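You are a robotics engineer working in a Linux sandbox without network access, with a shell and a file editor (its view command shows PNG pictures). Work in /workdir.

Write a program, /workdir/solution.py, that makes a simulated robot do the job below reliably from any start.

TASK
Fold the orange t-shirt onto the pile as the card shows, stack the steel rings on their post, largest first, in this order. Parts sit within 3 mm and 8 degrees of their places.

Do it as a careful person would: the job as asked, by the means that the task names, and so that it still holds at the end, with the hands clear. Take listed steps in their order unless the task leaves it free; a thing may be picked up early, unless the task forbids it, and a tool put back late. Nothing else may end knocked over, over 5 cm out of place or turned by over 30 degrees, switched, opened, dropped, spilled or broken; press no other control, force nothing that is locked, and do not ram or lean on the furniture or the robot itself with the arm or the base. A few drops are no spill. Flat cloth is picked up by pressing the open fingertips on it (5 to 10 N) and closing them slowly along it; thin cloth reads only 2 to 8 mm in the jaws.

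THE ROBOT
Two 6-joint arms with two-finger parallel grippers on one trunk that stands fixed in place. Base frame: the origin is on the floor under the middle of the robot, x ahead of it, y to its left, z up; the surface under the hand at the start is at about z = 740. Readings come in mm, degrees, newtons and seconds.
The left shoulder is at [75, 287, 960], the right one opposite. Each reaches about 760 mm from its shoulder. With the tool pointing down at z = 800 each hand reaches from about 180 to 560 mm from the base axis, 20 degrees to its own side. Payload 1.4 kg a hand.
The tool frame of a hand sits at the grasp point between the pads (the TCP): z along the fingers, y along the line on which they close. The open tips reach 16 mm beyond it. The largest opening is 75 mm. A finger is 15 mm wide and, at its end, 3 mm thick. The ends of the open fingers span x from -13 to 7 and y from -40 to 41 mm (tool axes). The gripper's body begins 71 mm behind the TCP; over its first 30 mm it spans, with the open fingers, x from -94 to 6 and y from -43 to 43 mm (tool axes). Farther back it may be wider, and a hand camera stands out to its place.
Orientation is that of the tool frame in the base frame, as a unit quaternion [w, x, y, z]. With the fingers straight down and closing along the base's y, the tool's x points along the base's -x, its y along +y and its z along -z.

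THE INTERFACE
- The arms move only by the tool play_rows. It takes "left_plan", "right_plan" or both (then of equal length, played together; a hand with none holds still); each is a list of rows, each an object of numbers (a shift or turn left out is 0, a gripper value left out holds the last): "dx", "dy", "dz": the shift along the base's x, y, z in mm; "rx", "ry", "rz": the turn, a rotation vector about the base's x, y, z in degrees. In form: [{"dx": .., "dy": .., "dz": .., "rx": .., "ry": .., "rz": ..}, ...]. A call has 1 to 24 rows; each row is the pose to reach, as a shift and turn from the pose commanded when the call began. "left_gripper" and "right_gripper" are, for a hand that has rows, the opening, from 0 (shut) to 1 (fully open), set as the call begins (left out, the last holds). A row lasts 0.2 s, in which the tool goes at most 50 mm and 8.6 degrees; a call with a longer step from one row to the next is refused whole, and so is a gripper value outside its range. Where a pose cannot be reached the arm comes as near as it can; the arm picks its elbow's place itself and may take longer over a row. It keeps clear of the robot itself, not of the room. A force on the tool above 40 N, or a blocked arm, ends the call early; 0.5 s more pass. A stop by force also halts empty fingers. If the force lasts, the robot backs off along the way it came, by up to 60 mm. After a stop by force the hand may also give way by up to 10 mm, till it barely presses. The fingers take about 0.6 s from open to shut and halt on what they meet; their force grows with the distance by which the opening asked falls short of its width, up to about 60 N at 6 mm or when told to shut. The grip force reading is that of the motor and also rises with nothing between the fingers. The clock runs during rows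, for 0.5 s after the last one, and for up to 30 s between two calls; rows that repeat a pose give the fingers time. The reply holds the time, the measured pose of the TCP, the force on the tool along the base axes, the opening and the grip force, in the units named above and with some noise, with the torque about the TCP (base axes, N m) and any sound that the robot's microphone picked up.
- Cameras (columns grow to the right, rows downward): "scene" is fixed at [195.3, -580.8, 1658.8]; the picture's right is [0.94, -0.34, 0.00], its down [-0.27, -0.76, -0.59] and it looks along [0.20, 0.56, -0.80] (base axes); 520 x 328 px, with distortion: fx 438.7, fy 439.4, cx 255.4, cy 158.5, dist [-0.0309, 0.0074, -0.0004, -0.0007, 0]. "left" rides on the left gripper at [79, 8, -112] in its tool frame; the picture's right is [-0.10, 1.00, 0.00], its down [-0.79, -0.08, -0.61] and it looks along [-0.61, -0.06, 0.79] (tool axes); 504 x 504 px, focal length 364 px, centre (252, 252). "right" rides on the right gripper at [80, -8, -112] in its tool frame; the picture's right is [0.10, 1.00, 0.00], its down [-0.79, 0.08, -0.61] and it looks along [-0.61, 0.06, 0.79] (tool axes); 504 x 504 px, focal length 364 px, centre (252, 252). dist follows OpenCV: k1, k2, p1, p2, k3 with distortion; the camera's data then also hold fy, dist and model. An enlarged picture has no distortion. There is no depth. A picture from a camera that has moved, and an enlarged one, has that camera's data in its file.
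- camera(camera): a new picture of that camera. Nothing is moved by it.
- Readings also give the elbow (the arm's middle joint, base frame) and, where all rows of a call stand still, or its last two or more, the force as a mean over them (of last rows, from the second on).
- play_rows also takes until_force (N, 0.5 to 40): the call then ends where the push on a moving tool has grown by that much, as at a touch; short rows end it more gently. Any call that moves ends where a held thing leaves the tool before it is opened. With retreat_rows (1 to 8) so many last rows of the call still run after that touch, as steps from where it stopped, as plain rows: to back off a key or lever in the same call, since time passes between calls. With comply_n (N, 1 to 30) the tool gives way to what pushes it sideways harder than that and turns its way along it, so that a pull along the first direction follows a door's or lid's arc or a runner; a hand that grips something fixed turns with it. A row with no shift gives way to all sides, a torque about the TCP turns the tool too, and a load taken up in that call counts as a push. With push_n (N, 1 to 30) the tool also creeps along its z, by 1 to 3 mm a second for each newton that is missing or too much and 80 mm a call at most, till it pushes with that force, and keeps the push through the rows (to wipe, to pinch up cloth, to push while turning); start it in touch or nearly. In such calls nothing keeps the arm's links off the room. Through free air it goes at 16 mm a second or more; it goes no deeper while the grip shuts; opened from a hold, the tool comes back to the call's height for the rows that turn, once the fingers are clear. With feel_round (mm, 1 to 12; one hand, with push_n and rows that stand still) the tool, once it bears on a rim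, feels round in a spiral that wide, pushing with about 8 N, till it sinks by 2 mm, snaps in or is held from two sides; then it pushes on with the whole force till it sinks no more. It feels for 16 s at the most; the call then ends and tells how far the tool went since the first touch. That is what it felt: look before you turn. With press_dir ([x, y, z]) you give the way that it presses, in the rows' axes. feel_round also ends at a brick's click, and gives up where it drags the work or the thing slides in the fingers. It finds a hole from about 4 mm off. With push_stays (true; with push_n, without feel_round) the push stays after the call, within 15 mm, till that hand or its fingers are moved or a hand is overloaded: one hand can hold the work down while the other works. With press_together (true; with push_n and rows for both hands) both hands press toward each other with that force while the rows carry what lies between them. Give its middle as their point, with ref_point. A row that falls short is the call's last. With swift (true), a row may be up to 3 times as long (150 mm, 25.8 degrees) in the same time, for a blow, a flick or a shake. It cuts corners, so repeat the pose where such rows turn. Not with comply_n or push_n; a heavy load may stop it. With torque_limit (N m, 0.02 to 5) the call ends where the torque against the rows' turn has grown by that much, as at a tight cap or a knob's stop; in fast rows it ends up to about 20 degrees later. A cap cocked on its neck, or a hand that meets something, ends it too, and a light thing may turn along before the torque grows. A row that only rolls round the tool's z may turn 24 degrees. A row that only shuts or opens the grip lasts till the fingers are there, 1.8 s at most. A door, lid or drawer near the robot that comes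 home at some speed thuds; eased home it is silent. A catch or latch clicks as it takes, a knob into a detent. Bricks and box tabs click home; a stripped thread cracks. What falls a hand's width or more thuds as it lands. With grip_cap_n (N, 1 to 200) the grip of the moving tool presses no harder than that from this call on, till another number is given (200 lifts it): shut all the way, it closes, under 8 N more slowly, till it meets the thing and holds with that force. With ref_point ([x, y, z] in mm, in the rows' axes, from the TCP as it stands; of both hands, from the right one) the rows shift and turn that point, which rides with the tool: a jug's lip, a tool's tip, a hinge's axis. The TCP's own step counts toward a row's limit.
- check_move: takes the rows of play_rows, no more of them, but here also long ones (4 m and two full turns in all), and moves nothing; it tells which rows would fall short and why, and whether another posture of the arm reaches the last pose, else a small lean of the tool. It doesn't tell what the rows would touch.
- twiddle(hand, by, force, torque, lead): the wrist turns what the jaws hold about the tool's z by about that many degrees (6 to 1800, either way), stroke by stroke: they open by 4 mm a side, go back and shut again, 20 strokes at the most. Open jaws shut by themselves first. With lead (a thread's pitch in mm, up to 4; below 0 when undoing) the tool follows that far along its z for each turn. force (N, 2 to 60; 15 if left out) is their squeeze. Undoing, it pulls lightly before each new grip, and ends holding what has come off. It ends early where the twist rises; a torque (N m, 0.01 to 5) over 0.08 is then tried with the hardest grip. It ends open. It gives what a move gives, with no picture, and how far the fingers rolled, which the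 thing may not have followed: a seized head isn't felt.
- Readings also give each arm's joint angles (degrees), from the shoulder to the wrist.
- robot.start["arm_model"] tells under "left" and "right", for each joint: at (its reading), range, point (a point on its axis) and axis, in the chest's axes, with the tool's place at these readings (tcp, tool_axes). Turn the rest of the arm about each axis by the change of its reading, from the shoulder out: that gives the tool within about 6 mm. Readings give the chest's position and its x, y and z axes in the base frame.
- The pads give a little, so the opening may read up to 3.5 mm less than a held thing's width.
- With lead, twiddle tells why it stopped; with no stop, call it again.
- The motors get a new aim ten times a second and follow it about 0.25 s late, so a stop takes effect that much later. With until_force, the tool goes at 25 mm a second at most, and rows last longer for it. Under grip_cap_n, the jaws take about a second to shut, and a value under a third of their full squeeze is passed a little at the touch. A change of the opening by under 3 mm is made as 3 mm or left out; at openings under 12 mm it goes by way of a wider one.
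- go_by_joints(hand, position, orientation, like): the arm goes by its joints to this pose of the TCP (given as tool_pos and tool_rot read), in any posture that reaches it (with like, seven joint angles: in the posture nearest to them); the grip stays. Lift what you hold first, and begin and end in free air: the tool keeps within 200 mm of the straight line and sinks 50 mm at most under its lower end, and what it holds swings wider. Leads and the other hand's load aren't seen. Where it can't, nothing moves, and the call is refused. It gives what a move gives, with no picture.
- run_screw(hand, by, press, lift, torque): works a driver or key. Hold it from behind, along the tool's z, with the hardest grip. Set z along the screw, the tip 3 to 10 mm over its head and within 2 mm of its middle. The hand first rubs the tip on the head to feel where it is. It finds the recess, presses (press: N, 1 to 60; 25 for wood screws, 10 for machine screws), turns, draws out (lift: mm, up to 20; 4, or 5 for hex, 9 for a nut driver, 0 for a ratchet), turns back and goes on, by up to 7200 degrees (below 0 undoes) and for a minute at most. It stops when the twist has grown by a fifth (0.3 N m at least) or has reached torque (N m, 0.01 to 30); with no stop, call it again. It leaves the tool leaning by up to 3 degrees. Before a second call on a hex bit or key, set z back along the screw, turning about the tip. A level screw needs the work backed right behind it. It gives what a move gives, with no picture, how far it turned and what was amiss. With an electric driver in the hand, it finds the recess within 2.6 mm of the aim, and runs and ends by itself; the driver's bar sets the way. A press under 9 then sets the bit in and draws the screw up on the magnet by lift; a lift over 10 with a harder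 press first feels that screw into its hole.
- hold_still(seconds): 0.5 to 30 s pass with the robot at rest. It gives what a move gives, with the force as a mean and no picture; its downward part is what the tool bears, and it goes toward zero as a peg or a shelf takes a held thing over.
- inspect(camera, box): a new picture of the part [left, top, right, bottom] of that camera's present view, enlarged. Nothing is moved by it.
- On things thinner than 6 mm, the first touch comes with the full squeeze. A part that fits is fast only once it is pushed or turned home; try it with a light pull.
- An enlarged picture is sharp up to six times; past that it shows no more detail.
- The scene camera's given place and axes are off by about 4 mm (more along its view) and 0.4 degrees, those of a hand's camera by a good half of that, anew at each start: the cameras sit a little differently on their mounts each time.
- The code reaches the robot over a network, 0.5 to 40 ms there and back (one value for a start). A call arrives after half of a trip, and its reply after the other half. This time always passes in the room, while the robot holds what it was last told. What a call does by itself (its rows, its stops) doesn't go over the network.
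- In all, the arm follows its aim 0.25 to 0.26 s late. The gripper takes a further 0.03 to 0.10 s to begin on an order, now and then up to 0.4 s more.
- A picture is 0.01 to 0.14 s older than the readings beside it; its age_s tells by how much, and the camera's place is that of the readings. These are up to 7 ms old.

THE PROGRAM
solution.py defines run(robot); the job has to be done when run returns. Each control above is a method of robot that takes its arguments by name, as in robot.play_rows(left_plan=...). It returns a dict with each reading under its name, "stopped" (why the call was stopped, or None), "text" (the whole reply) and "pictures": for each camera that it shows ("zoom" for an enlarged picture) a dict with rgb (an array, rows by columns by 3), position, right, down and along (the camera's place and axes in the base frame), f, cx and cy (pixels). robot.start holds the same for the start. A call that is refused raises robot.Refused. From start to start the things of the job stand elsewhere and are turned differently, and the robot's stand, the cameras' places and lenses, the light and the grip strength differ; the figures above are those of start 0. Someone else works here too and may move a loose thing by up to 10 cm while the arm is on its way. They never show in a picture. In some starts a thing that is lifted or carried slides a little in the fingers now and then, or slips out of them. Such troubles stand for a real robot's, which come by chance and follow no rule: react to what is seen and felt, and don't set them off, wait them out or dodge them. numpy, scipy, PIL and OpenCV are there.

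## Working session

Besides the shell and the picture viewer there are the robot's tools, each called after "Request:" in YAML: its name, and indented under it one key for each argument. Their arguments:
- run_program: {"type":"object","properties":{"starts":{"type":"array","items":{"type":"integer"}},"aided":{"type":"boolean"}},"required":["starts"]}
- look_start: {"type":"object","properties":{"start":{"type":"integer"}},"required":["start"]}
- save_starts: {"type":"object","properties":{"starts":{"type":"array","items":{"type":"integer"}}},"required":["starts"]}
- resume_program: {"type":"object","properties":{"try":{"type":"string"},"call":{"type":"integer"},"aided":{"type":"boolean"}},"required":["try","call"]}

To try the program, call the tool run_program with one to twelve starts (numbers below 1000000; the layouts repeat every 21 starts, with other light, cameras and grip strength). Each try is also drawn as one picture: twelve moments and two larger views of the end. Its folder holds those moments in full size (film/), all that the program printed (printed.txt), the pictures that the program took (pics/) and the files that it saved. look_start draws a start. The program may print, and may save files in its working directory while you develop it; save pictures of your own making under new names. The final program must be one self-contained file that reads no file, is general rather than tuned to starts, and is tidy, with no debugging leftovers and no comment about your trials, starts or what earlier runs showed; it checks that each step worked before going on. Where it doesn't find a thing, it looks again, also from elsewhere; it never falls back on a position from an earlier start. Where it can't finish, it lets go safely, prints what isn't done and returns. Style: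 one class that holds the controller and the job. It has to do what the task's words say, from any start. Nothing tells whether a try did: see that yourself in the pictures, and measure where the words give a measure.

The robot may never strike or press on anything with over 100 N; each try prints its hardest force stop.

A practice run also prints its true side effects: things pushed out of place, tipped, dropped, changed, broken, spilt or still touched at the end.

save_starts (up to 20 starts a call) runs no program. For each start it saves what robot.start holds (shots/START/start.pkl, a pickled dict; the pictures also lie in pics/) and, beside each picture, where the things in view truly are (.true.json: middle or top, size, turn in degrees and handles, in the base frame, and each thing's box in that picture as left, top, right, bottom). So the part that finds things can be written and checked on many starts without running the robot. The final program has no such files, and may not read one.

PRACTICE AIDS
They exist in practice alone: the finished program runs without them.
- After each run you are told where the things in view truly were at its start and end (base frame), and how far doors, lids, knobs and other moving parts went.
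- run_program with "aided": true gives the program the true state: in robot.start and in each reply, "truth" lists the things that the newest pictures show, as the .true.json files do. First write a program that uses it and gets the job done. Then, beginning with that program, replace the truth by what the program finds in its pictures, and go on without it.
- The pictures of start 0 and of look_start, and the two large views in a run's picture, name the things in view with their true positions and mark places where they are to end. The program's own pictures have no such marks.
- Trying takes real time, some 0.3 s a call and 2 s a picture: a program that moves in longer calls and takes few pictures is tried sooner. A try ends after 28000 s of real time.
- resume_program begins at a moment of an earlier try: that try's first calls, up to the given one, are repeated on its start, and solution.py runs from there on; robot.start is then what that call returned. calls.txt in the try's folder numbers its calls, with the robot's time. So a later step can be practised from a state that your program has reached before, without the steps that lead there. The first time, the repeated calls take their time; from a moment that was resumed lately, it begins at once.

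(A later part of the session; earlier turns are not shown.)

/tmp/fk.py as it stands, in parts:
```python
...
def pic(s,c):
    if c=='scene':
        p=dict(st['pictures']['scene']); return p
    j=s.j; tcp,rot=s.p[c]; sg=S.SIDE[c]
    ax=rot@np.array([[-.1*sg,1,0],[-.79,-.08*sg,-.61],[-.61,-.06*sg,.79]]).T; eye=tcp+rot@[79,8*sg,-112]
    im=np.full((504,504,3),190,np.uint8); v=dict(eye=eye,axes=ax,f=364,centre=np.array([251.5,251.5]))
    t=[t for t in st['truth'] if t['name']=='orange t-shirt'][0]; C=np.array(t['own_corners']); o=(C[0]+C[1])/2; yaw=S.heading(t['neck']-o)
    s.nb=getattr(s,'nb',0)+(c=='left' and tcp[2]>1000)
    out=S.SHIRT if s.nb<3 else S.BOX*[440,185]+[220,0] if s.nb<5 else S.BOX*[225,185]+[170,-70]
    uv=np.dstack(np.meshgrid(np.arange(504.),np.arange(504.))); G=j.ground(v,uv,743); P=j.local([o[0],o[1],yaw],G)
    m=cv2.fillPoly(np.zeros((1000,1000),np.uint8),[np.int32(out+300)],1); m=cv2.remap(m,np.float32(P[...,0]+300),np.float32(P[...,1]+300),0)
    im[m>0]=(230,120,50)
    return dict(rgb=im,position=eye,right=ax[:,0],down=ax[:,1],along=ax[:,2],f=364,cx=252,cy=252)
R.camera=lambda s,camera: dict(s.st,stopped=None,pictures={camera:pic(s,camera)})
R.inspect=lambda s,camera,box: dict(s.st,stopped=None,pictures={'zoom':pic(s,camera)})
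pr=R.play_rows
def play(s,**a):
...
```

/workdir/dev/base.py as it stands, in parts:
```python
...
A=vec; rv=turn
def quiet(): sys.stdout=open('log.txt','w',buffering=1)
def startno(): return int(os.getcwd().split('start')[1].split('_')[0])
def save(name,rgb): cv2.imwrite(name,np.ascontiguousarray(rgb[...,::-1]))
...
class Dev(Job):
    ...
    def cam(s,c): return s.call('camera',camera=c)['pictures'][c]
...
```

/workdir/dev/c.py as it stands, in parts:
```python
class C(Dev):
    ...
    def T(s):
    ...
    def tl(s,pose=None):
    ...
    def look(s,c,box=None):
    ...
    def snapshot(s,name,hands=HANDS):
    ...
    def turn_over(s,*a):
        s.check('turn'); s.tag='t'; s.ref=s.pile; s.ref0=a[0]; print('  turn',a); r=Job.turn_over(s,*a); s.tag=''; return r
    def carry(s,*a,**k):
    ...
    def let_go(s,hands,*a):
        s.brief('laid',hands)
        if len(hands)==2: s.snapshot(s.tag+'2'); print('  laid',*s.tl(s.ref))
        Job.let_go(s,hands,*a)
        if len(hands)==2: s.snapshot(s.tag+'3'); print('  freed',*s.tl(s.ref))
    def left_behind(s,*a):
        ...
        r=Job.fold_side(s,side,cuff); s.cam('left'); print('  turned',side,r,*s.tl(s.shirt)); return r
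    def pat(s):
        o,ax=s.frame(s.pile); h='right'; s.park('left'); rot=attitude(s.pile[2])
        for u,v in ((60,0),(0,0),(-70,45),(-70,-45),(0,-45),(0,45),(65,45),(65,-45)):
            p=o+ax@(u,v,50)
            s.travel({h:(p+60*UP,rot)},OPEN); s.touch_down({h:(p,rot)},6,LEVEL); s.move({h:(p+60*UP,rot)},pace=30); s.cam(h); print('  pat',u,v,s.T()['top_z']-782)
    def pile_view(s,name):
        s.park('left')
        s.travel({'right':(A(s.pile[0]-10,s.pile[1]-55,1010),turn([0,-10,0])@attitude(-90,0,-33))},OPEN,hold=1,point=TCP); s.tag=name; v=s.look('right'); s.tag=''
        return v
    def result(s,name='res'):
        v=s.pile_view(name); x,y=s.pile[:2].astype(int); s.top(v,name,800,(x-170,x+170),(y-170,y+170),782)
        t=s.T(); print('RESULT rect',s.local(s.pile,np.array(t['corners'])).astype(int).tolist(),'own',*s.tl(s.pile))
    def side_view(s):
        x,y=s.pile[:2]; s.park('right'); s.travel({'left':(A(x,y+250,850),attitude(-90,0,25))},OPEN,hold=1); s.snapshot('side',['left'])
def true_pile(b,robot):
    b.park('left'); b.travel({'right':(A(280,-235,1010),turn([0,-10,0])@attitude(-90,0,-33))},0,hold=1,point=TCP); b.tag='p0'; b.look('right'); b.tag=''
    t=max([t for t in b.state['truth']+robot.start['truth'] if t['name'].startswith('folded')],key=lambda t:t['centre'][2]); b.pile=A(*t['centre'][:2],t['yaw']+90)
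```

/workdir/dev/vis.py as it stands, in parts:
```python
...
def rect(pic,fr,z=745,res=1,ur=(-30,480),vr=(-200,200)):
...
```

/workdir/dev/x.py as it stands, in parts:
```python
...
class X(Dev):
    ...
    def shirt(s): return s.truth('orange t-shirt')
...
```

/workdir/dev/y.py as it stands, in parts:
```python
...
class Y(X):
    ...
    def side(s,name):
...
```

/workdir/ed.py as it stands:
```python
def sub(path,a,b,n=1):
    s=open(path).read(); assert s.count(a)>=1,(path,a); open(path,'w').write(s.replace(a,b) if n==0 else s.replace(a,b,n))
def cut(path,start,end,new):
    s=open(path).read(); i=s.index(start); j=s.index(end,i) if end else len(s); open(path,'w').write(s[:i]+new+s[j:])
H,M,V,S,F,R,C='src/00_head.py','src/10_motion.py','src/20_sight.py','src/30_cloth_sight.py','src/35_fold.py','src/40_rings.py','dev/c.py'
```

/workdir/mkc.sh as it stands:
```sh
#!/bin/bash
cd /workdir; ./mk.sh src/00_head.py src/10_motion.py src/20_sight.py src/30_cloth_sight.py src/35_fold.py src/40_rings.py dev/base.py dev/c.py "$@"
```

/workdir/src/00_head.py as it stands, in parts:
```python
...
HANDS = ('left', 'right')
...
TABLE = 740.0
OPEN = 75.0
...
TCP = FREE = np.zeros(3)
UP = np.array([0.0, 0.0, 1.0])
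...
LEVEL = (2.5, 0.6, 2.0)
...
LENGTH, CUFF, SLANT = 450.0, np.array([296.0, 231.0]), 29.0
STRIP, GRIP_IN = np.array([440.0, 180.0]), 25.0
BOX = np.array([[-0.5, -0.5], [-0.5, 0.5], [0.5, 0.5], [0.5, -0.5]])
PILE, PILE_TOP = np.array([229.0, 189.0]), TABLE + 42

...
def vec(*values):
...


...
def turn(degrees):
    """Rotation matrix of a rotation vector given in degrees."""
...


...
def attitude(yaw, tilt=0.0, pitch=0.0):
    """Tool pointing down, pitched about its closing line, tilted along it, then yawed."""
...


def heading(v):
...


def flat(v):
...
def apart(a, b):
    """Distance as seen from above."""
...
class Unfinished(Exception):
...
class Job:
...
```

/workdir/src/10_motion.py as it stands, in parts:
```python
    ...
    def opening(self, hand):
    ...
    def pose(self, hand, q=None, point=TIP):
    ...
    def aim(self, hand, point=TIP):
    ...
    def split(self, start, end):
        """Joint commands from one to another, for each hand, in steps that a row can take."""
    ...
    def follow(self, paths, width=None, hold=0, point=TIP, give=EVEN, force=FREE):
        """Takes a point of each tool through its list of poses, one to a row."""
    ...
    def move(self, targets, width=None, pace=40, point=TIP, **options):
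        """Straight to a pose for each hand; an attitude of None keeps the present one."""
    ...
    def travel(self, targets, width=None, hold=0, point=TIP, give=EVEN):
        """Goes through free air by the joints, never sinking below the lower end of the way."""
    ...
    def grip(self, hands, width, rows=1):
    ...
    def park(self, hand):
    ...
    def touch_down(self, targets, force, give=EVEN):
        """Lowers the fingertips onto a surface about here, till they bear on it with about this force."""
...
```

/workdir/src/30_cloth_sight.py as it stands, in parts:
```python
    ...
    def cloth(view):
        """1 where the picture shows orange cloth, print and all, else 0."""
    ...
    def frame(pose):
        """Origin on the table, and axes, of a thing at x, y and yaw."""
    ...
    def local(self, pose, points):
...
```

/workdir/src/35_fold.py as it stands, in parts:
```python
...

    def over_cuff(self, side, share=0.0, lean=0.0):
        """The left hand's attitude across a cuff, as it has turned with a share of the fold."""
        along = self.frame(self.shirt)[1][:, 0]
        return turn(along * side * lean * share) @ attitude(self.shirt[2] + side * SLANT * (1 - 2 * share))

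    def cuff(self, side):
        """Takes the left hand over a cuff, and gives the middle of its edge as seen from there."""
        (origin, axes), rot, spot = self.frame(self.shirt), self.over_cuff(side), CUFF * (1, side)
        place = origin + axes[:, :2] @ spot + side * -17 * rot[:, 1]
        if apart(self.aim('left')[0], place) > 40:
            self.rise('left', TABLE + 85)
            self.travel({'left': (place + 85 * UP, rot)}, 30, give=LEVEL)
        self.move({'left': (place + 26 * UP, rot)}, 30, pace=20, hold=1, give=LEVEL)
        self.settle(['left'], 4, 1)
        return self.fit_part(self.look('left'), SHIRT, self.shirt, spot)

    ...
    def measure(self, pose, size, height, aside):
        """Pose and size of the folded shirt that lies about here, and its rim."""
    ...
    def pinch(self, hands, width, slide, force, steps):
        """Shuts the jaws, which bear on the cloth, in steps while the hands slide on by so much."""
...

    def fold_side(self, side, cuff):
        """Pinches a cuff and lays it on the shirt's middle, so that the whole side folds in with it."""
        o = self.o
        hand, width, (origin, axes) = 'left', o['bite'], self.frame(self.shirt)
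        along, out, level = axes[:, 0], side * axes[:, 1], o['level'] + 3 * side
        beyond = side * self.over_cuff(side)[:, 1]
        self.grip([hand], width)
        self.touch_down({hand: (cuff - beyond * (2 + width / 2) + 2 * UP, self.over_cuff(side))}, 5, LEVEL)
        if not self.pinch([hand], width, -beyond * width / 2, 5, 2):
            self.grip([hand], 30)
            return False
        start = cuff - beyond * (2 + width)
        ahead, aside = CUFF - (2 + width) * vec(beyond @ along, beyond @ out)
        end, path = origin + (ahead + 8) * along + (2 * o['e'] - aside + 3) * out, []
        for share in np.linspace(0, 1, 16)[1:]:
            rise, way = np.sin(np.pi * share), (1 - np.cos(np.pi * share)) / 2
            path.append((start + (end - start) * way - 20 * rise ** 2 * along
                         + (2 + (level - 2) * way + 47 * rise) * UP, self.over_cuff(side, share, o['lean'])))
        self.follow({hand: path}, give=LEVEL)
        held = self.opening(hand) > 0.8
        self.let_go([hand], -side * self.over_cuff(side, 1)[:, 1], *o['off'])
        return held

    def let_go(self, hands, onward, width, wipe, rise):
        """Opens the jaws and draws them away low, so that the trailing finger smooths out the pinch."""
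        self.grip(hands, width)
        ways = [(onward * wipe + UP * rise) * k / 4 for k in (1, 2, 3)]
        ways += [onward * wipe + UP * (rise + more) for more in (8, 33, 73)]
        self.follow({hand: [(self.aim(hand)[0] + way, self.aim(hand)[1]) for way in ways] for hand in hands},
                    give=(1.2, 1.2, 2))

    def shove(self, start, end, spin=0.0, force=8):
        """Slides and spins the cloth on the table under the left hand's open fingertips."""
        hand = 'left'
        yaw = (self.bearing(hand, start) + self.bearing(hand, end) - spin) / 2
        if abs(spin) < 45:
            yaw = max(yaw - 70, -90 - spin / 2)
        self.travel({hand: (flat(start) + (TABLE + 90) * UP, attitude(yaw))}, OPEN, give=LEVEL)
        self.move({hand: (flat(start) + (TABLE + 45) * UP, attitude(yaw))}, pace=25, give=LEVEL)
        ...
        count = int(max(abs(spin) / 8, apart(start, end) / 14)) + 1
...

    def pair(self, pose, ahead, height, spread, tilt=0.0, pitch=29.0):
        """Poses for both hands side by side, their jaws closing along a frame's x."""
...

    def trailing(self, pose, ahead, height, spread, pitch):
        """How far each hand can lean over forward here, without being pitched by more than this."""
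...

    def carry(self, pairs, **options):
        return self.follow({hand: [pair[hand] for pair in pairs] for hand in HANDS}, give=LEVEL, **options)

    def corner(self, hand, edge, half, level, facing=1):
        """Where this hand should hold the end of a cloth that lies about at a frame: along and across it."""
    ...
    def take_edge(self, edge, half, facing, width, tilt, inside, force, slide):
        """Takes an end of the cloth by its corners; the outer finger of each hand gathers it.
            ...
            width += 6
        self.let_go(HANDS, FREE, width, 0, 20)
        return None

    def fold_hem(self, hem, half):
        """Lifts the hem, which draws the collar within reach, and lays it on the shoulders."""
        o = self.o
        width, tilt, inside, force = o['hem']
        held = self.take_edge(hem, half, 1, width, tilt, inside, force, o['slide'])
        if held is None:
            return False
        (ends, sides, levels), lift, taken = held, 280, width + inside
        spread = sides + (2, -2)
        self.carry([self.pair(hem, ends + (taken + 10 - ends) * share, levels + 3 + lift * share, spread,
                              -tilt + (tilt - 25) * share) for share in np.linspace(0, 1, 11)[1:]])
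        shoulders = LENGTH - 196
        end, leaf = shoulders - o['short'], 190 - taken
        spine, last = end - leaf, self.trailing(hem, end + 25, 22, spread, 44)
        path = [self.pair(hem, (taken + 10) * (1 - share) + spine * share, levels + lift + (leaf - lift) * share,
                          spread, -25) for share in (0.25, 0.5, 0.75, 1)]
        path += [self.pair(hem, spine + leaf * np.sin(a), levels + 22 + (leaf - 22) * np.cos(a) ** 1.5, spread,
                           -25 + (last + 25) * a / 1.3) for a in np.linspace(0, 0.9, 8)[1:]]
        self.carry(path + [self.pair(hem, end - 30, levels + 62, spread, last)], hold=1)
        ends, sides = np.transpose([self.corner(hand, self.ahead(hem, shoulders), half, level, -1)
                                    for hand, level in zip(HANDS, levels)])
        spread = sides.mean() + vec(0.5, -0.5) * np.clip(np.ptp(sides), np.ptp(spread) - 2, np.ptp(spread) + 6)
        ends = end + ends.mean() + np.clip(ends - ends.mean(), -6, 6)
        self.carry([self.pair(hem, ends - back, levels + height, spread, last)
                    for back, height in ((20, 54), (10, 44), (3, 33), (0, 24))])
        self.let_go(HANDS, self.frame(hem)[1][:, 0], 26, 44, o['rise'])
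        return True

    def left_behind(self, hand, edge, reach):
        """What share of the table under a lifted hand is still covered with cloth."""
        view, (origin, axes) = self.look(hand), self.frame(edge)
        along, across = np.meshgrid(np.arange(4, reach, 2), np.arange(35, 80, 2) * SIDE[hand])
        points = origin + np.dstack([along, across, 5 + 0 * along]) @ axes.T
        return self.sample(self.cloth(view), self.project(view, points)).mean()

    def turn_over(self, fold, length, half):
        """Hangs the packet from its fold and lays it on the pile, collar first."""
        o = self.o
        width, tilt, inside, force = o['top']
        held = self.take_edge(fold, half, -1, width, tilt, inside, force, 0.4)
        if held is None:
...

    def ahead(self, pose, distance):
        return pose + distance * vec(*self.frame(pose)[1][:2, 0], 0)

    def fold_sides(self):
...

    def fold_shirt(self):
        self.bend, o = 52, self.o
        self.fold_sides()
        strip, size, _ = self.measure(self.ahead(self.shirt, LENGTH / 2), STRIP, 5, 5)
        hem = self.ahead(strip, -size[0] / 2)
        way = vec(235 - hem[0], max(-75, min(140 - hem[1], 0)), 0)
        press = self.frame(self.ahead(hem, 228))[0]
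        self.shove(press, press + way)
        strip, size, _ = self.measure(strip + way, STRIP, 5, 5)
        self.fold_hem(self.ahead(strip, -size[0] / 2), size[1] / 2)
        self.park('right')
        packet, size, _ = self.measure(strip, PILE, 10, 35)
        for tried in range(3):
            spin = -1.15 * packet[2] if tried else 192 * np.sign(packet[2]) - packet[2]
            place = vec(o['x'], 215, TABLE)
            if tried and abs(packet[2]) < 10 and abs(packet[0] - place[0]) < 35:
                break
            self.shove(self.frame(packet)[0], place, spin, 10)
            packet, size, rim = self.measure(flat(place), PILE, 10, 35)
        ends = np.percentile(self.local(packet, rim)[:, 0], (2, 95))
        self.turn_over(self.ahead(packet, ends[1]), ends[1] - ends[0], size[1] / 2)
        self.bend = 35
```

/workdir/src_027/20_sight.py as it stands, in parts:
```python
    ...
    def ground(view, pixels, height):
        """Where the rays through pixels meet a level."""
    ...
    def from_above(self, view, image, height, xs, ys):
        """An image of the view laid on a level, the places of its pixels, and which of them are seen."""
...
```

```bash
cd /workdir; cat > p.py <<'E'
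from ed import *
open(S,'a').write('''
    def print_in(self, view, height):
        """Pose of the folded shirt whose round print, half of it yellow, is wholly in view; or None."""
        (red, green, blue), cloth = cv2.split(cv2.GaussianBlur(view['rgb'], (0, 0), 0.8)), self.cloth(view) > 0
        if not cloth.any():
            return None
        yellow = (green / (red + 1) > 0.45 + np.median((green / (red + 1))[cloth]) / 2) & (blue < 0.7 * green)
        yellow, places, seen = self.from_above(view, np.float32(yellow & cloth), height, (140, 540), (-480, 100))
        yellow = cv2.morphologyEx(np.float32(yellow * seen > 0.5), cv2.MORPH_OPEN, np.ones((3, 3)))
        middle = places.reshape(-1, 3)[cv2.blur(yellow, (61, 61)).argmax()]
        points = places[(yellow > 0) & (apart(places, middle) < 60), :2]
        if not 1300 < len(points) < 3600:
            return None
        diagonal = np.linalg.eigh(np.cov(points.T))[1][:, 1]
        return vec(*points.mean(0), (heading(diagonal) + 45) % 180 - 90)
''')
cut(F,"    def over_cuff(","    def cuff(",'''    def find_pile(self):
        """Finds the pile by its print, from high up and then closely from either side.

        The way that the print shifts between the close views tells how the camera is truly turned."""
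        self.park('left')
        for y in (-260, -350, -170, -260):
            self.travel({'right': (vec(280, y, 1010), turn([0, -10, 0]) @ attitude(-90, 0, -33))}, 0, hold=1, point=TCP)
            rough, sights = self.print_in(self.look('right'), PILE_TOP), []
            for aside in () if rough is None else (-55, 55):
                place = flat(rough) + (25, aside, PILE_TOP + 50)
                if not sights:
                    self.travel({'right': (place + 60 * UP, attitude(0))}, OPEN)
                self.move({'right': (place, attitude(0))}, pace=25, hold=2)
                view = self.look('right')
                sights.append((self.print_in(view, PILE_TOP), view['pivot']))
            self.rise('right', PILE_TOP + 110)
            if sights and all(pose is not None for pose, _ in sights):
                (first, here), (second, there) = sights
                twist = heading(first - here - second + there) - heading(there - here)
                self.pile = self.ahead((first + second) / 2 - (0, 0, np.clip(twist, -6, 6)), PRINT_BACK)
                return self.park('right')
        raise Unfinished('the pile was not found')

    def over_cuff(self, side, share=0.0):
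        """The left hand's attitude across a cuff, as it has turned with a share of the fold."""
        along = self.frame(self.shirt)[1][:, 0]
        return turn(along * side * -25 * share) @ attitude(self.shirt[2] + side * SLANT * (1 - 2 * share))

''')
cut(F,"    def fold_side(","    def shove(",'''    def fold_side(self, side, cuff):
        """Pinches a cuff and lays it on the shirt's middle, so that the whole side folds in with it."""
        hand, width, (origin, axes) = 'left', 30, self.frame(self.shirt)
        along, out, level = axes[:, 0], side * axes[:, 1], 21 + 3 * side
        beyond = side * self.over_cuff(side)[:, 1]
        self.touch_down({hand: (cuff - beyond * (2 + width / 2) + 2 * UP, self.over_cuff(side))}, 5, LEVEL)
        if not self.pinch([hand], width, -beyond * width / 2, 5, 2):
            self.let_go([hand], FREE, width)
            return False
        start = cuff - beyond * (2 + width)
        ahead, aside = CUFF - (2 + width) * vec(beyond @ along, beyond @ out)
        end, path = origin + (ahead + 8) * along + (STRIP[1] + 15 - aside) * out, []
        for share in np.linspace(0, 1, 16)[1:]:
            rise, way = np.sin(np.pi * share), (1 - np.cos(np.pi * share)) / 2
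            path.append((start + (end - start) * way - 20 * rise ** 2 * along
                         + (2 + (level - 2) * way + 47 * rise) * UP, self.over_cuff(side, share)))
        self.follow({hand: path}, give=LEVEL)
        held = self.opening(hand) > 0.8
        self.let_go([hand], 22 * side * self.over_cuff(side, 1)[:, 1] + 6 * UP, 28)
        return held

    def let_go(self, hands, back, width):
        """Opens the jaws, draws them back out of the cloth, and lifts them."""
        self.grip(hands, width)
        ways = [back / 2, back + 6 * UP, back + 22 * UP, back + 45 * UP, back + 75 * UP]
        self.follow({hand: [(self.aim(hand)[0] + way, self.aim(hand)[1]) for way in ways] for hand in hands},
                    give=(1.2, 1.2, 2))

''')
cut(F,"    def trailing(","    def carry(","")
sub(F,"        self.let_go(HANDS, FREE, width, 0, 20)\n","        self.let_go(HANDS, FREE, width)\n")
cut(F,"    def fold_hem(","    def ahead(",'''    def fold_hem(self, hem, half):
        """Lifts the hem, which draws the collar within reach, and lays it on the shoulders."""
        held = self.take_edge(hem, half, 1, 38, 3, -2, 4, 0.6)
        if held is None:
            return False
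        (ends, sides, levels), lift, start = held, 280, 46
        spread = sides + (2, -2)
        self.carry([self.pair(hem, ends + (start - ends) * share, levels + 3 + lift * share, spread, -25 * share)
                    for share in np.linspace(0, 1, 11)[1:]])
        shoulders, leaf = LENGTH - 196, 154
        end = shoulders - self.o['short'] + vec(-3, 3)
        spine = end - leaf
        path = [self.pair(hem, start + (spine - start) * share, levels + lift + (leaf - lift) * share, spread, -25)
                for share in (0.25, 0.5, 0.75, 1)]
        path += [self.pair(hem, spine + leaf * np.sin(angle), levels + 22 + (leaf - 22) * np.cos(angle) ** 1.5,
                           spread, -25) for angle in np.linspace(0, 0.9, 8)[1:]]
        self.carry(path + [self.pair(hem, end - 30, levels + 62, spread, -25)], hold=1)
        ends, sides = np.transpose([self.corner(hand, self.ahead(hem, shoulders), half, level, -1)
                                    for hand, level in zip(HANDS, levels)])
        spread = sides.mean() + vec(0.5, -0.5) * np.clip(np.ptp(sides), np.ptp(spread) - 2, np.ptp(spread) + 6)
        ends = end + ends.mean() + np.clip(ends - ends.mean(), -4, 4)
        self.carry([self.pair(hem, ends - back, levels + height, spread, -25)
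                    for back, height in ((20, 54), (10, 44), (3, 35), (0, 29))])
        self.let_go(HANDS, 8 * UP - 10 * self.frame(hem)[1][:, 0], 34)
        return True

    def over_pile(self, ahead, height, spread):
        """Poses for both hands over the pile, leaning back as far as the robot's body lets them."""
        tilt = max(-30, 14 - 0.8 * (self.pile[0] + ahead - 215) - 0.62 * min(height - 74, 40))
        return self.pair(self.pile, ahead, height, spread, tilt, vec(np.interp(self.pile[1], (-230, -130), (42, 30)), 29))

    def turn_over(self, fold, length, half):
        """Hangs the packet from its fold and lays it on the pile, collar first."""
        o = self.o
        width, tilt, inside, low = o['bite'], 5, -4, o['low']
        held = self.take_edge(fold, half, -1, width, tilt, inside, 4, 0.4)
        if held is None:
            return False
        (ends, sides, levels), taken = held, inside + width
        hang, spread, back = length - taken, sides + (2, -2), -taken - 70
        self.carry([self.pair(fold, ends - 4 * k, levels + 6 + 22 * k, spread, tilt) for k in (1, 2, 3)], hold=1)
        self.carry([self.pair(fold, ends - 12 + (back + 12 - ends) * share, 76 + (hang + 10) * share, spread,
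                              tilt + (-30 - tilt) * share ** 1.5) for share in np.linspace(0, 1, 10)[1:]])
        spread = spread - spread.mean()
        far, end = 132, 116 - hang + 0.6 * (low - 26)
        here, there = self.ahead(fold, back), self.ahead(self.pile, far)
        pitch = vec(np.interp(self.pile[1], (-230, -130), (42, 30)), 29)
        self.carry([self.pair(here + (there - here) * share, 0, hang + 86, spread, -30, 29 + (pitch - 29) * share)
                    for share in (1 - np.cos(np.linspace(0, np.pi, 19)[1:])) / 2], hold=3)
        path = [self.over_pile(far, height, spread) for height in np.linspace(hang + 86, hang + 32, 5)[1:]]
        path += [self.over_pile(end + (far - end) * rest ** 1.6, 42 + low + (hang - 10 - low) * rest ** 1.15, spread)
                 for rest in np.linspace(1, 0, 19)[1:]]
        self.carry(path)
        self.let_go(HANDS, 10 * UP, o['open'])
        return True

''')
cut(F,"    def fold_shirt(",None,'''    def fold_shirt(self):
        self.bend, o = 52, self.o
        self.find_pile()
        self.fold_sides()
        strip, size, _ = self.measure(self.ahead(self.shirt, LENGTH / 2), STRIP, 5, 5)
        hem = self.ahead(strip, -size[0] / 2)
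        way = vec(235 - hem[0], max(-75, min(140 - hem[1], 0)), 0)
        press = self.frame(self.ahead(hem, 228))[0]
        self.shove(press, press + way)
        strip, size, _ = self.measure(strip + way, STRIP, 5, 5)
        self.fold_hem(self.ahead(strip, -size[0] / 2), size[1] / 2)
        self.park('right')
        packet, size, _ = self.measure(strip, PILE, 10, 35)
        for tried in range(3):
            spin = -1.15 * packet[2] if tried else -194 - packet[2]
            place = vec(335, 215, TABLE)
            if tried and abs(packet[2]) < 12 and abs(packet[0] - place[0]) < 45:
                break
            self.shove(self.frame(packet)[0], place, spin, o['force'])
            packet, size, rim = self.measure(flat(place), PILE, 10, 35)
        ends = np.percentile(self.local(packet, rim)[:, 0], (2, 95))
        self.turn_over(self.ahead(packet, ends[1]), ends[1] - ends[0], size[1] / 2)
        self.bend = 35
''')
sub(H,"PILE, PILE_TOP = np.array([229.0, 189.0]), TABLE + 42","PILE, PILE_TOP, PRINT_BACK = np.array([220.0, 180.0]), TABLE + 42, 12.0")
cut(C,"    def left_behind(","    def fold_side(","")
cut(C,"    def pat(","    def pile_view(",'''    def rect(s,tag):
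        s.cam('right'); t=s.T(); print(' ',tag,'top',t['top_z']-782,s.local(s.tp,np.array(t['corners'])).astype(int).tolist(),'neck',s.tl(s.tp)[0][4])
    def pat(s):
        o,ax=s.frame(s.pile); h='right'; s.park('left'); rot=attitude(s.pile[2],0,-20)
        for u,v in ((-72,-22),(-72,22),(-72,-45),(-72,45)):
            p=o+ax@(u,v,62)
            s.travel({h:(p+50*UP,rot)},OPEN); Job.touch_down(s,{h:(p,rot)},5,LEVEL); z=s.pose(h)[0][2]; s.move({h:(p+50*UP,rot)},pace=30); s.rect(f'pat {u} {v} z{z:.0f}')
    def stroke(s):
        o,ax=s.frame(s.pile); h='right'; s.park('left'); rot=attitude(s.pile[2],0,-30)
        for v in (-25,25):
            a,b=o+ax@(-20,v,42+30),o+ax@(-108,v,42+22)
            s.travel({h:(a+45*UP,rot)},OPEN); s.move({h:(a,rot)},pace=15); s.move({h:(b,rot)},pace=12); s.move({h:(b+55*UP,rot)},pace=25); s.move({h:(a+55*UP,rot)}); s.rect(f'stroke {v}')
    def print_in(s,*a):
        r=Job.print_in(s,*a); print('  print',r); return r
    def find_pile(s):
        s.tag='p'; Job.find_pile(s); s.tag=''; print('pile',s.pile,'true',s.tp,'err',s.local(s.tp,s.pile),round(s.pile[2]-s.tp[2],1))
    def call(s,name,**a):
        r=Dev.call(s,name,**a)
        for t in r.get('truth',[]):
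            if t['name'].startswith('folded') and t['centre'][2]>765: s.tp=A(*t['centre'][:2],t['yaw']+90)
        return r
''')
sub(C,"s.tag='t'; s.ref=s.pile;","s.tag='t'; s.ref=s.tp;")
sub(C,"s.local(s.pile,np.array(t['corners'])).astype(int).tolist(),'own',*s.tl(s.pile))","s.local(s.tp,np.array(t['corners'])).astype(int).tolist(),'own',*s.tl(s.tp))")
sub(C,"        if len(hands)==2: s.snapshot(s.tag+'2'); print('  laid',*s.tl(s.ref))","        if len(hands)==2:\n            s.snapshot(s.tag+'2'); print('  laid',*s.tl(s.ref))\n            if s.tag=='t': s.tag='laid'; s.look('left'); s.look('right'); s.tag='t'")
sub(C,"s.travel({'left':(A(x,y+250,850),attitude(-90,0,25))},OPEN,hold=1); s.snapshot('side',['left'])","s.travel({'left':(A(x+10,y+200,825),attitude(-90,0,35))},OPEN,hold=1); save('side.png',s.cam('left')['rgb'][60:400][::-1,::-1])")
cut(C,"def true_pile(",None,"")
E
python3 p.py; cat > dev/c1.py <<'E'

import traceback
def run(robot):
    quiet(); b=C(robot); k=startno()//21%12
    b.o=dict(short=64,force=(10,14)[k//6],bite=(34,42)[k//3%2],low=(32,48,64)[k%3],open=(50,75)[k%2]); print(b.o)
    try:
        try: b.fold_shirt()
        except Unfinished as e: print('UNFINISHED',e)
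        b.result()
        for f in ((b.pat,b.stroke),(b.stroke,b.pat))[k%2]: f()
        b.result('res2'); b.side_view()
    except Exception: print(traceback.format_exc())
E
python3 - <<'E'
s=open('/workdir/fk.py').read()
s=s.replace("    im[m>0]=(230,120,50)\n","""    im[m>0]=(230,120,50)
    G=j.ground(v,uv,782); P=j.local([290,-150,3],G)
    if c=='right':
        im[(abs(P[...,0])<110)&(abs(P[...,1])<90)]=(230,120,50); Q=P+[12,0]; im[(np.hypot(Q[...,0],Q[...,1])<36)&(Q[...,0]*Q[...,1]>0)]=(250,220,60)
""")
open('/workdir/fk.py','w').write(s)
E
./mkc.sh dev/c1.py && python3 fake.py 3 /workdir/fk.py; (head -8; tail -22) < /tmp/f_start3/log.txt | cut -c1-200; tail -25 /tmp/f_start3/log.txt | cut -c1-200
```

```text
{'short': 64, 'force': 10, 'bite': 34, 'low': 32, 'open': 50}
  print [ 278.9 -149.5    3.1]
  print [ 277.4 -151.1    3. ]
  print [ 277.5 -149.8    3.1]
pile [ 289.4 -149.8    3. ] true [ 300. -141.    0.] err [-10.6  -8.8] 3.0
o0 [[202, 114, 2], [180, 446, 2], [519, 555, 3], [553, 51, 3], [624, 309, 2]] top 10.0
  outline [191.4 281.9   3.5] [-0.2  0.  -0.4  0.4  2.5 -1.1]
  cuff [-2.5  0. ]
  turn (array([475.3, 229. ,   3.8]), np.float64(223.35649471245432), np.float64(91.30975100839835))
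  corner [ 1.  72.3]  corner [  1.  -81.3]  [116] down t=203.0 rt=12 | [456.  298.8 744.8] e[-2.6 -1.6  3.1] z[-0.1 -0.5] Fz0.6 o34.0 | [457.8 134.5 745.2] e[-11.  -12.5   4. ] z[-0.1  0.7] Fz0.6 o34.
  corner [ 1.  73.3]  corner [ -0.  -66.3]  [121] down t=210.8 rt=12 | [457.2 304.7 744.5] e[-1.3  3.3  2.6] z[-0.1 -0.5] Fz0.6 o34.0 | [453.2 151.4 745.2] e[-14.5 -10.6   4.1] z[-0.1  0.7] Fz0.6 o34.
  [125] shut t=214.0 rt=12 | [439.3 303.  744.2] e[-12.4   2.1   0.1] z[-0.1 -0.5] Fz0.6 o3 | [439.4 146.  744.4] e[-21.5 -15.5  -0.5] z[-0.1  0.7] Fz0.6 o3
  held [[-31.0, -41.0], [76.0, -80.0], [1.0, 2.0]] [[-280, -96, 2], [-280, 236, 2], [65, 322, 3], [65, -182, 3], [153, 69, 2]] top 10.0
  [128] carried t=217.0 rt=13 | [433.5 305.  826.6] e[ 6.3  0.8 13.5] z[-0.  -0.5] Fz0.6 o3 | [430.1 147.5 837.6] e[ 2.5  4.3 23.8] z[-0.1  0.6] Fz0.6 o3
  lifted [[-280, -96, 2], [-280, 236, 2], [65, 322, 3], [65, -182, 3], [153, 69, 2]] top 10.0
  [131] carried t=221.6 rt=13 | [ 372.1  300.  1019.9] e[ 1.8 -0.4  0.6] z[ 0.5 -0.5] Fz0.6 o3 | [ 381.   140.4 1030.2] e[-0.   0.3 10.8] z[0.4 0.5] Fz0.6 o3
  [134] carried t=231.0 rt=13 | [ 416.5  -63.3 1014.7] e[-0.5 -0.7 -4.6] z[ 0.4 -0.5] Fz0.6 o3 | [ 426.3 -222.6 1019.4] e[0.9 0.5 0.1] z[0.4 0.5] Fz0.6 o3
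  hang [[-98, 255, 2], [-120, 587, 2], [219, 696, 3], [253, 192, 3], [324, 450, 2]] top 10.0
  [139] carried t=243.0 rt=14 | [210.6 -73.2 811.4] e[-0.9  0.3 -2.6] z[-0.2 -0.5] Fz0.6 o3 | [ 221.3 -232.2  815.7] e[1.3 1.7 1.7] z[-0.2  0.5] Fz0.6 o3
  [139] laid t=243.0 rt=14 | [210.6 -73.2 811.4] e[-0.9  0.3 -2.6] z[-0.2 -0.5] Fz0.6 o3 | [ 221.3 -232.2  815.7] e[1.3 1.7 1.7] z[-0.2  0.5] Fz0.6 o3
  laid [[-98, 255, 2], [-120, 587, 2], [219, 696, 3], [253, 192, 3], [324, 450, 2]] top 10.0
  freed [[-98, 255, 2], [-120, 587, 2], [219, 696, 3], [253, 192, 3], [324, 450, 2]] top 10.0
RESULT rect [[-120, 587], [-98, 255], [253, 192], [219, 696]] own [[-98, 255, 2], [-120, 587, 2], [219, 696, 3], [253, 192, 3], [324, 450, 2]] top 10.0
  pat -72 -22 z744 top -32.0 [[-120, 587], [-98, 255], [253, 192], [219, 696]] neck [324, 450, 2]
  pat -72 22 z743 top -32.0 [[-120, 587], [-98, 255], [253, 192], [219, 696]] neck [324, 450, 2]
  pat -72 -45 z744 top -32.0 [[-120, 587], [-98, 255], [253, 192], [219, 696]] neck [324, 450, 2]
  pat -72 45 z743 top -32.0 [[-120, 587], [-98, 255], [253, 192], [219, 696]] neck [324, 450, 2]
  stroke -25 top -32.0 [[-120, 587], [-98, 255], [253, 192], [219, 696]] neck [324, 450, 2]
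  stroke 25 top -32.0 [[-120, 587], [-98, 255], [253, 192], [219, 696]] neck [324, 450, 2]
RESULT rect [[-120, 587], [-98, 255], [253, 192], [219, 696]] own [[-98, 255, 2], [-120, 587, 2], [219, 696, 3], [253, 192, 3], [324, 450, 2]] top 10.0
o5 [[202, 114, 2], [180, 446, 2], [519, 555, 3], [553, 51, 3], [624, 309, 2]] top 10.0
  box [364.  221.6   3.8] [221.9 182.6] ends [-111.9  112.2] L [92, 92, 92, 0, 0] R [92, 92, 92, 92, 92]
CHECK turn 107
  turn (array([475.3, 229. ,   3.8]), np.float64(223.35649471245432), np.float64(91.30975100839835))
  corner [ 1.  72.3]  corner [  1.  -81.3]  [116] down t=203.0 rt=12 | [456.  298.8 744.8] e[-2.6 -1.6  3.1] z[-0.1 -0.5] Fz0.6 o34.0 | [457.8 134.5 745.2] e[-11.  -12.5   4. ] z[-0.1  0.7] Fz0.6 o34.
  corner [ 1.  73.3]  corner [ -0.  -66.3]  [121] down t=210.8 rt=12 | [457.2 304.7 744.5] e[-1.3  3.3  2.6] z[-0.1 -0.5] Fz0.6 o34.0 | [453.2 151.4 745.2] e[-14.5 -10.6   4.1] z[-0.1  0.7] Fz0.6 o34.
  [125] shut t=214.0 rt=12 | [439.3 303.  744.2] e[-12.4   2.1   0.1] z[-0.1 -0.5] Fz0.6 o3 | [439.4 146.  744.4] e[-21.5 -15.5  -0.5] z[-0.1  0.7] Fz0.6 o3
  held [[-31.0, -41.0], [76.0, -80.0], [1.0, 2.0]] [[-280, -96, 2], [-280, 236, 2], [65, 322, 3], [65, -182, 3], [153, 69, 2]] top 10.0
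  [128] carried t=217.0 rt=13 | [433.5 305.  826.6] e[ 6.3  0.8 13.5] z[-0.  -0.5] Fz0.6 o3 | [430.1 147.5 837.6] e[ 2.5  4.3 23.8] z[-0.1  0.6] Fz0.6 o3
  lifted [[-280, -96, 2], [-280, 236, 2], [65, 322, 3], [65, -182, 3], [153, 69, 2]] top 10.0
  [131] carried t=221.6 rt=13 | [ 372.1  300.  1019.9] e[ 1.8 -0.4  0.6] z[ 0.5 -0.5] Fz0.6 o3 | [ 381.   140.4 1030.2] e[-0.   0.3 10.8] z[0.4 0.5] Fz0.6 o3
  [134] carried t=231.0 rt=13 | [ 416.5  -63.3 1014.7] e[-0.5 -0.7 -4.6] z[ 0.4 -0.5] Fz0.6 o3 | [ 426.3 -222.6 1019.4] e[0.9 0.5 0.1] z[0.4 0.5] Fz0.6 o3
  hang [[-98, 255, 2], [-120, 587, 2], [219, 696, 3], [253, 192, 3], [324, 450, 2]] top 10.0
  [139] carried t=243.0 rt=14 | [210.6 -73.2 811.4] e[-0.9  0.3 -2.6] z[-0.2 -0.5] Fz0.6 o3 | [ 221.3 -232.2  815.7] e[1.3 1.7 1.7] z[-0.2  0.5] Fz0.6 o3
  [139] laid t=243.0 rt=14 | [210.6 -73.2 811.4] e[-0.9  0.3 -2.6] z[-0.2 -0.5] Fz0.6 o3 | [ 221.3 -232.2  815.7] e[1.3 1.7 1.7] z[-0.2  0.5] Fz0.6 o3
  laid [[-98, 255, 2], [-120, 587, 2], [219, 696, 3], [253, 192, 3], [324, 450, 2]] top 10.0
  freed [[-98, 255, 2], [-120, 587, 2], [219, 696, 3], [253, 192, 3], [324, 450, 2]] top 10.0
RESULT rect [[-120, 587], [-98, 255], [253, 192], [219, 696]] own [[-98, 255, 2], [-120, 587, 2], [219, 696, 3], [253, 192, 3], [324, 450, 2]] top 10.0
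  pat -72 -22 z744 top -32.0 [[-120, 587], [-98, 255], [253, 192], [219, 696]] neck [324, 450, 2]
  pat -72 22 z743 top -32.0 [[-120, 587], [-98, 255], [253, 192], [219, 696]] neck [324, 450, 2]
  pat -72 -45 z744 top -32.0 [[-120, 587], [-98, 255], [253, 192], [219, 696]] neck [324, 450, 2]
  pat -72 45 z743 top -32.0 [[-120, 587], [-98, 255], [253, 192], [219, 696]] neck [324, 450, 2]
  stroke -25 top -32.0 [[-120, 587], [-98, 255], [253, 192], [219, 696]] neck [324, 450, 2]
  stroke 25 top -32.0 [[-120, 587], [-98, 255], [253, 192], [219, 696]] neck [324, 450, 2]
RESULT rect [[-120, 587], [-98, 255], [253, 192], [219, 696]] own [[-98, 255, 2], [-120, 587, 2], [219, 696, 3], [253, 192, 3], [324, 450, 2]] top 10.0
```

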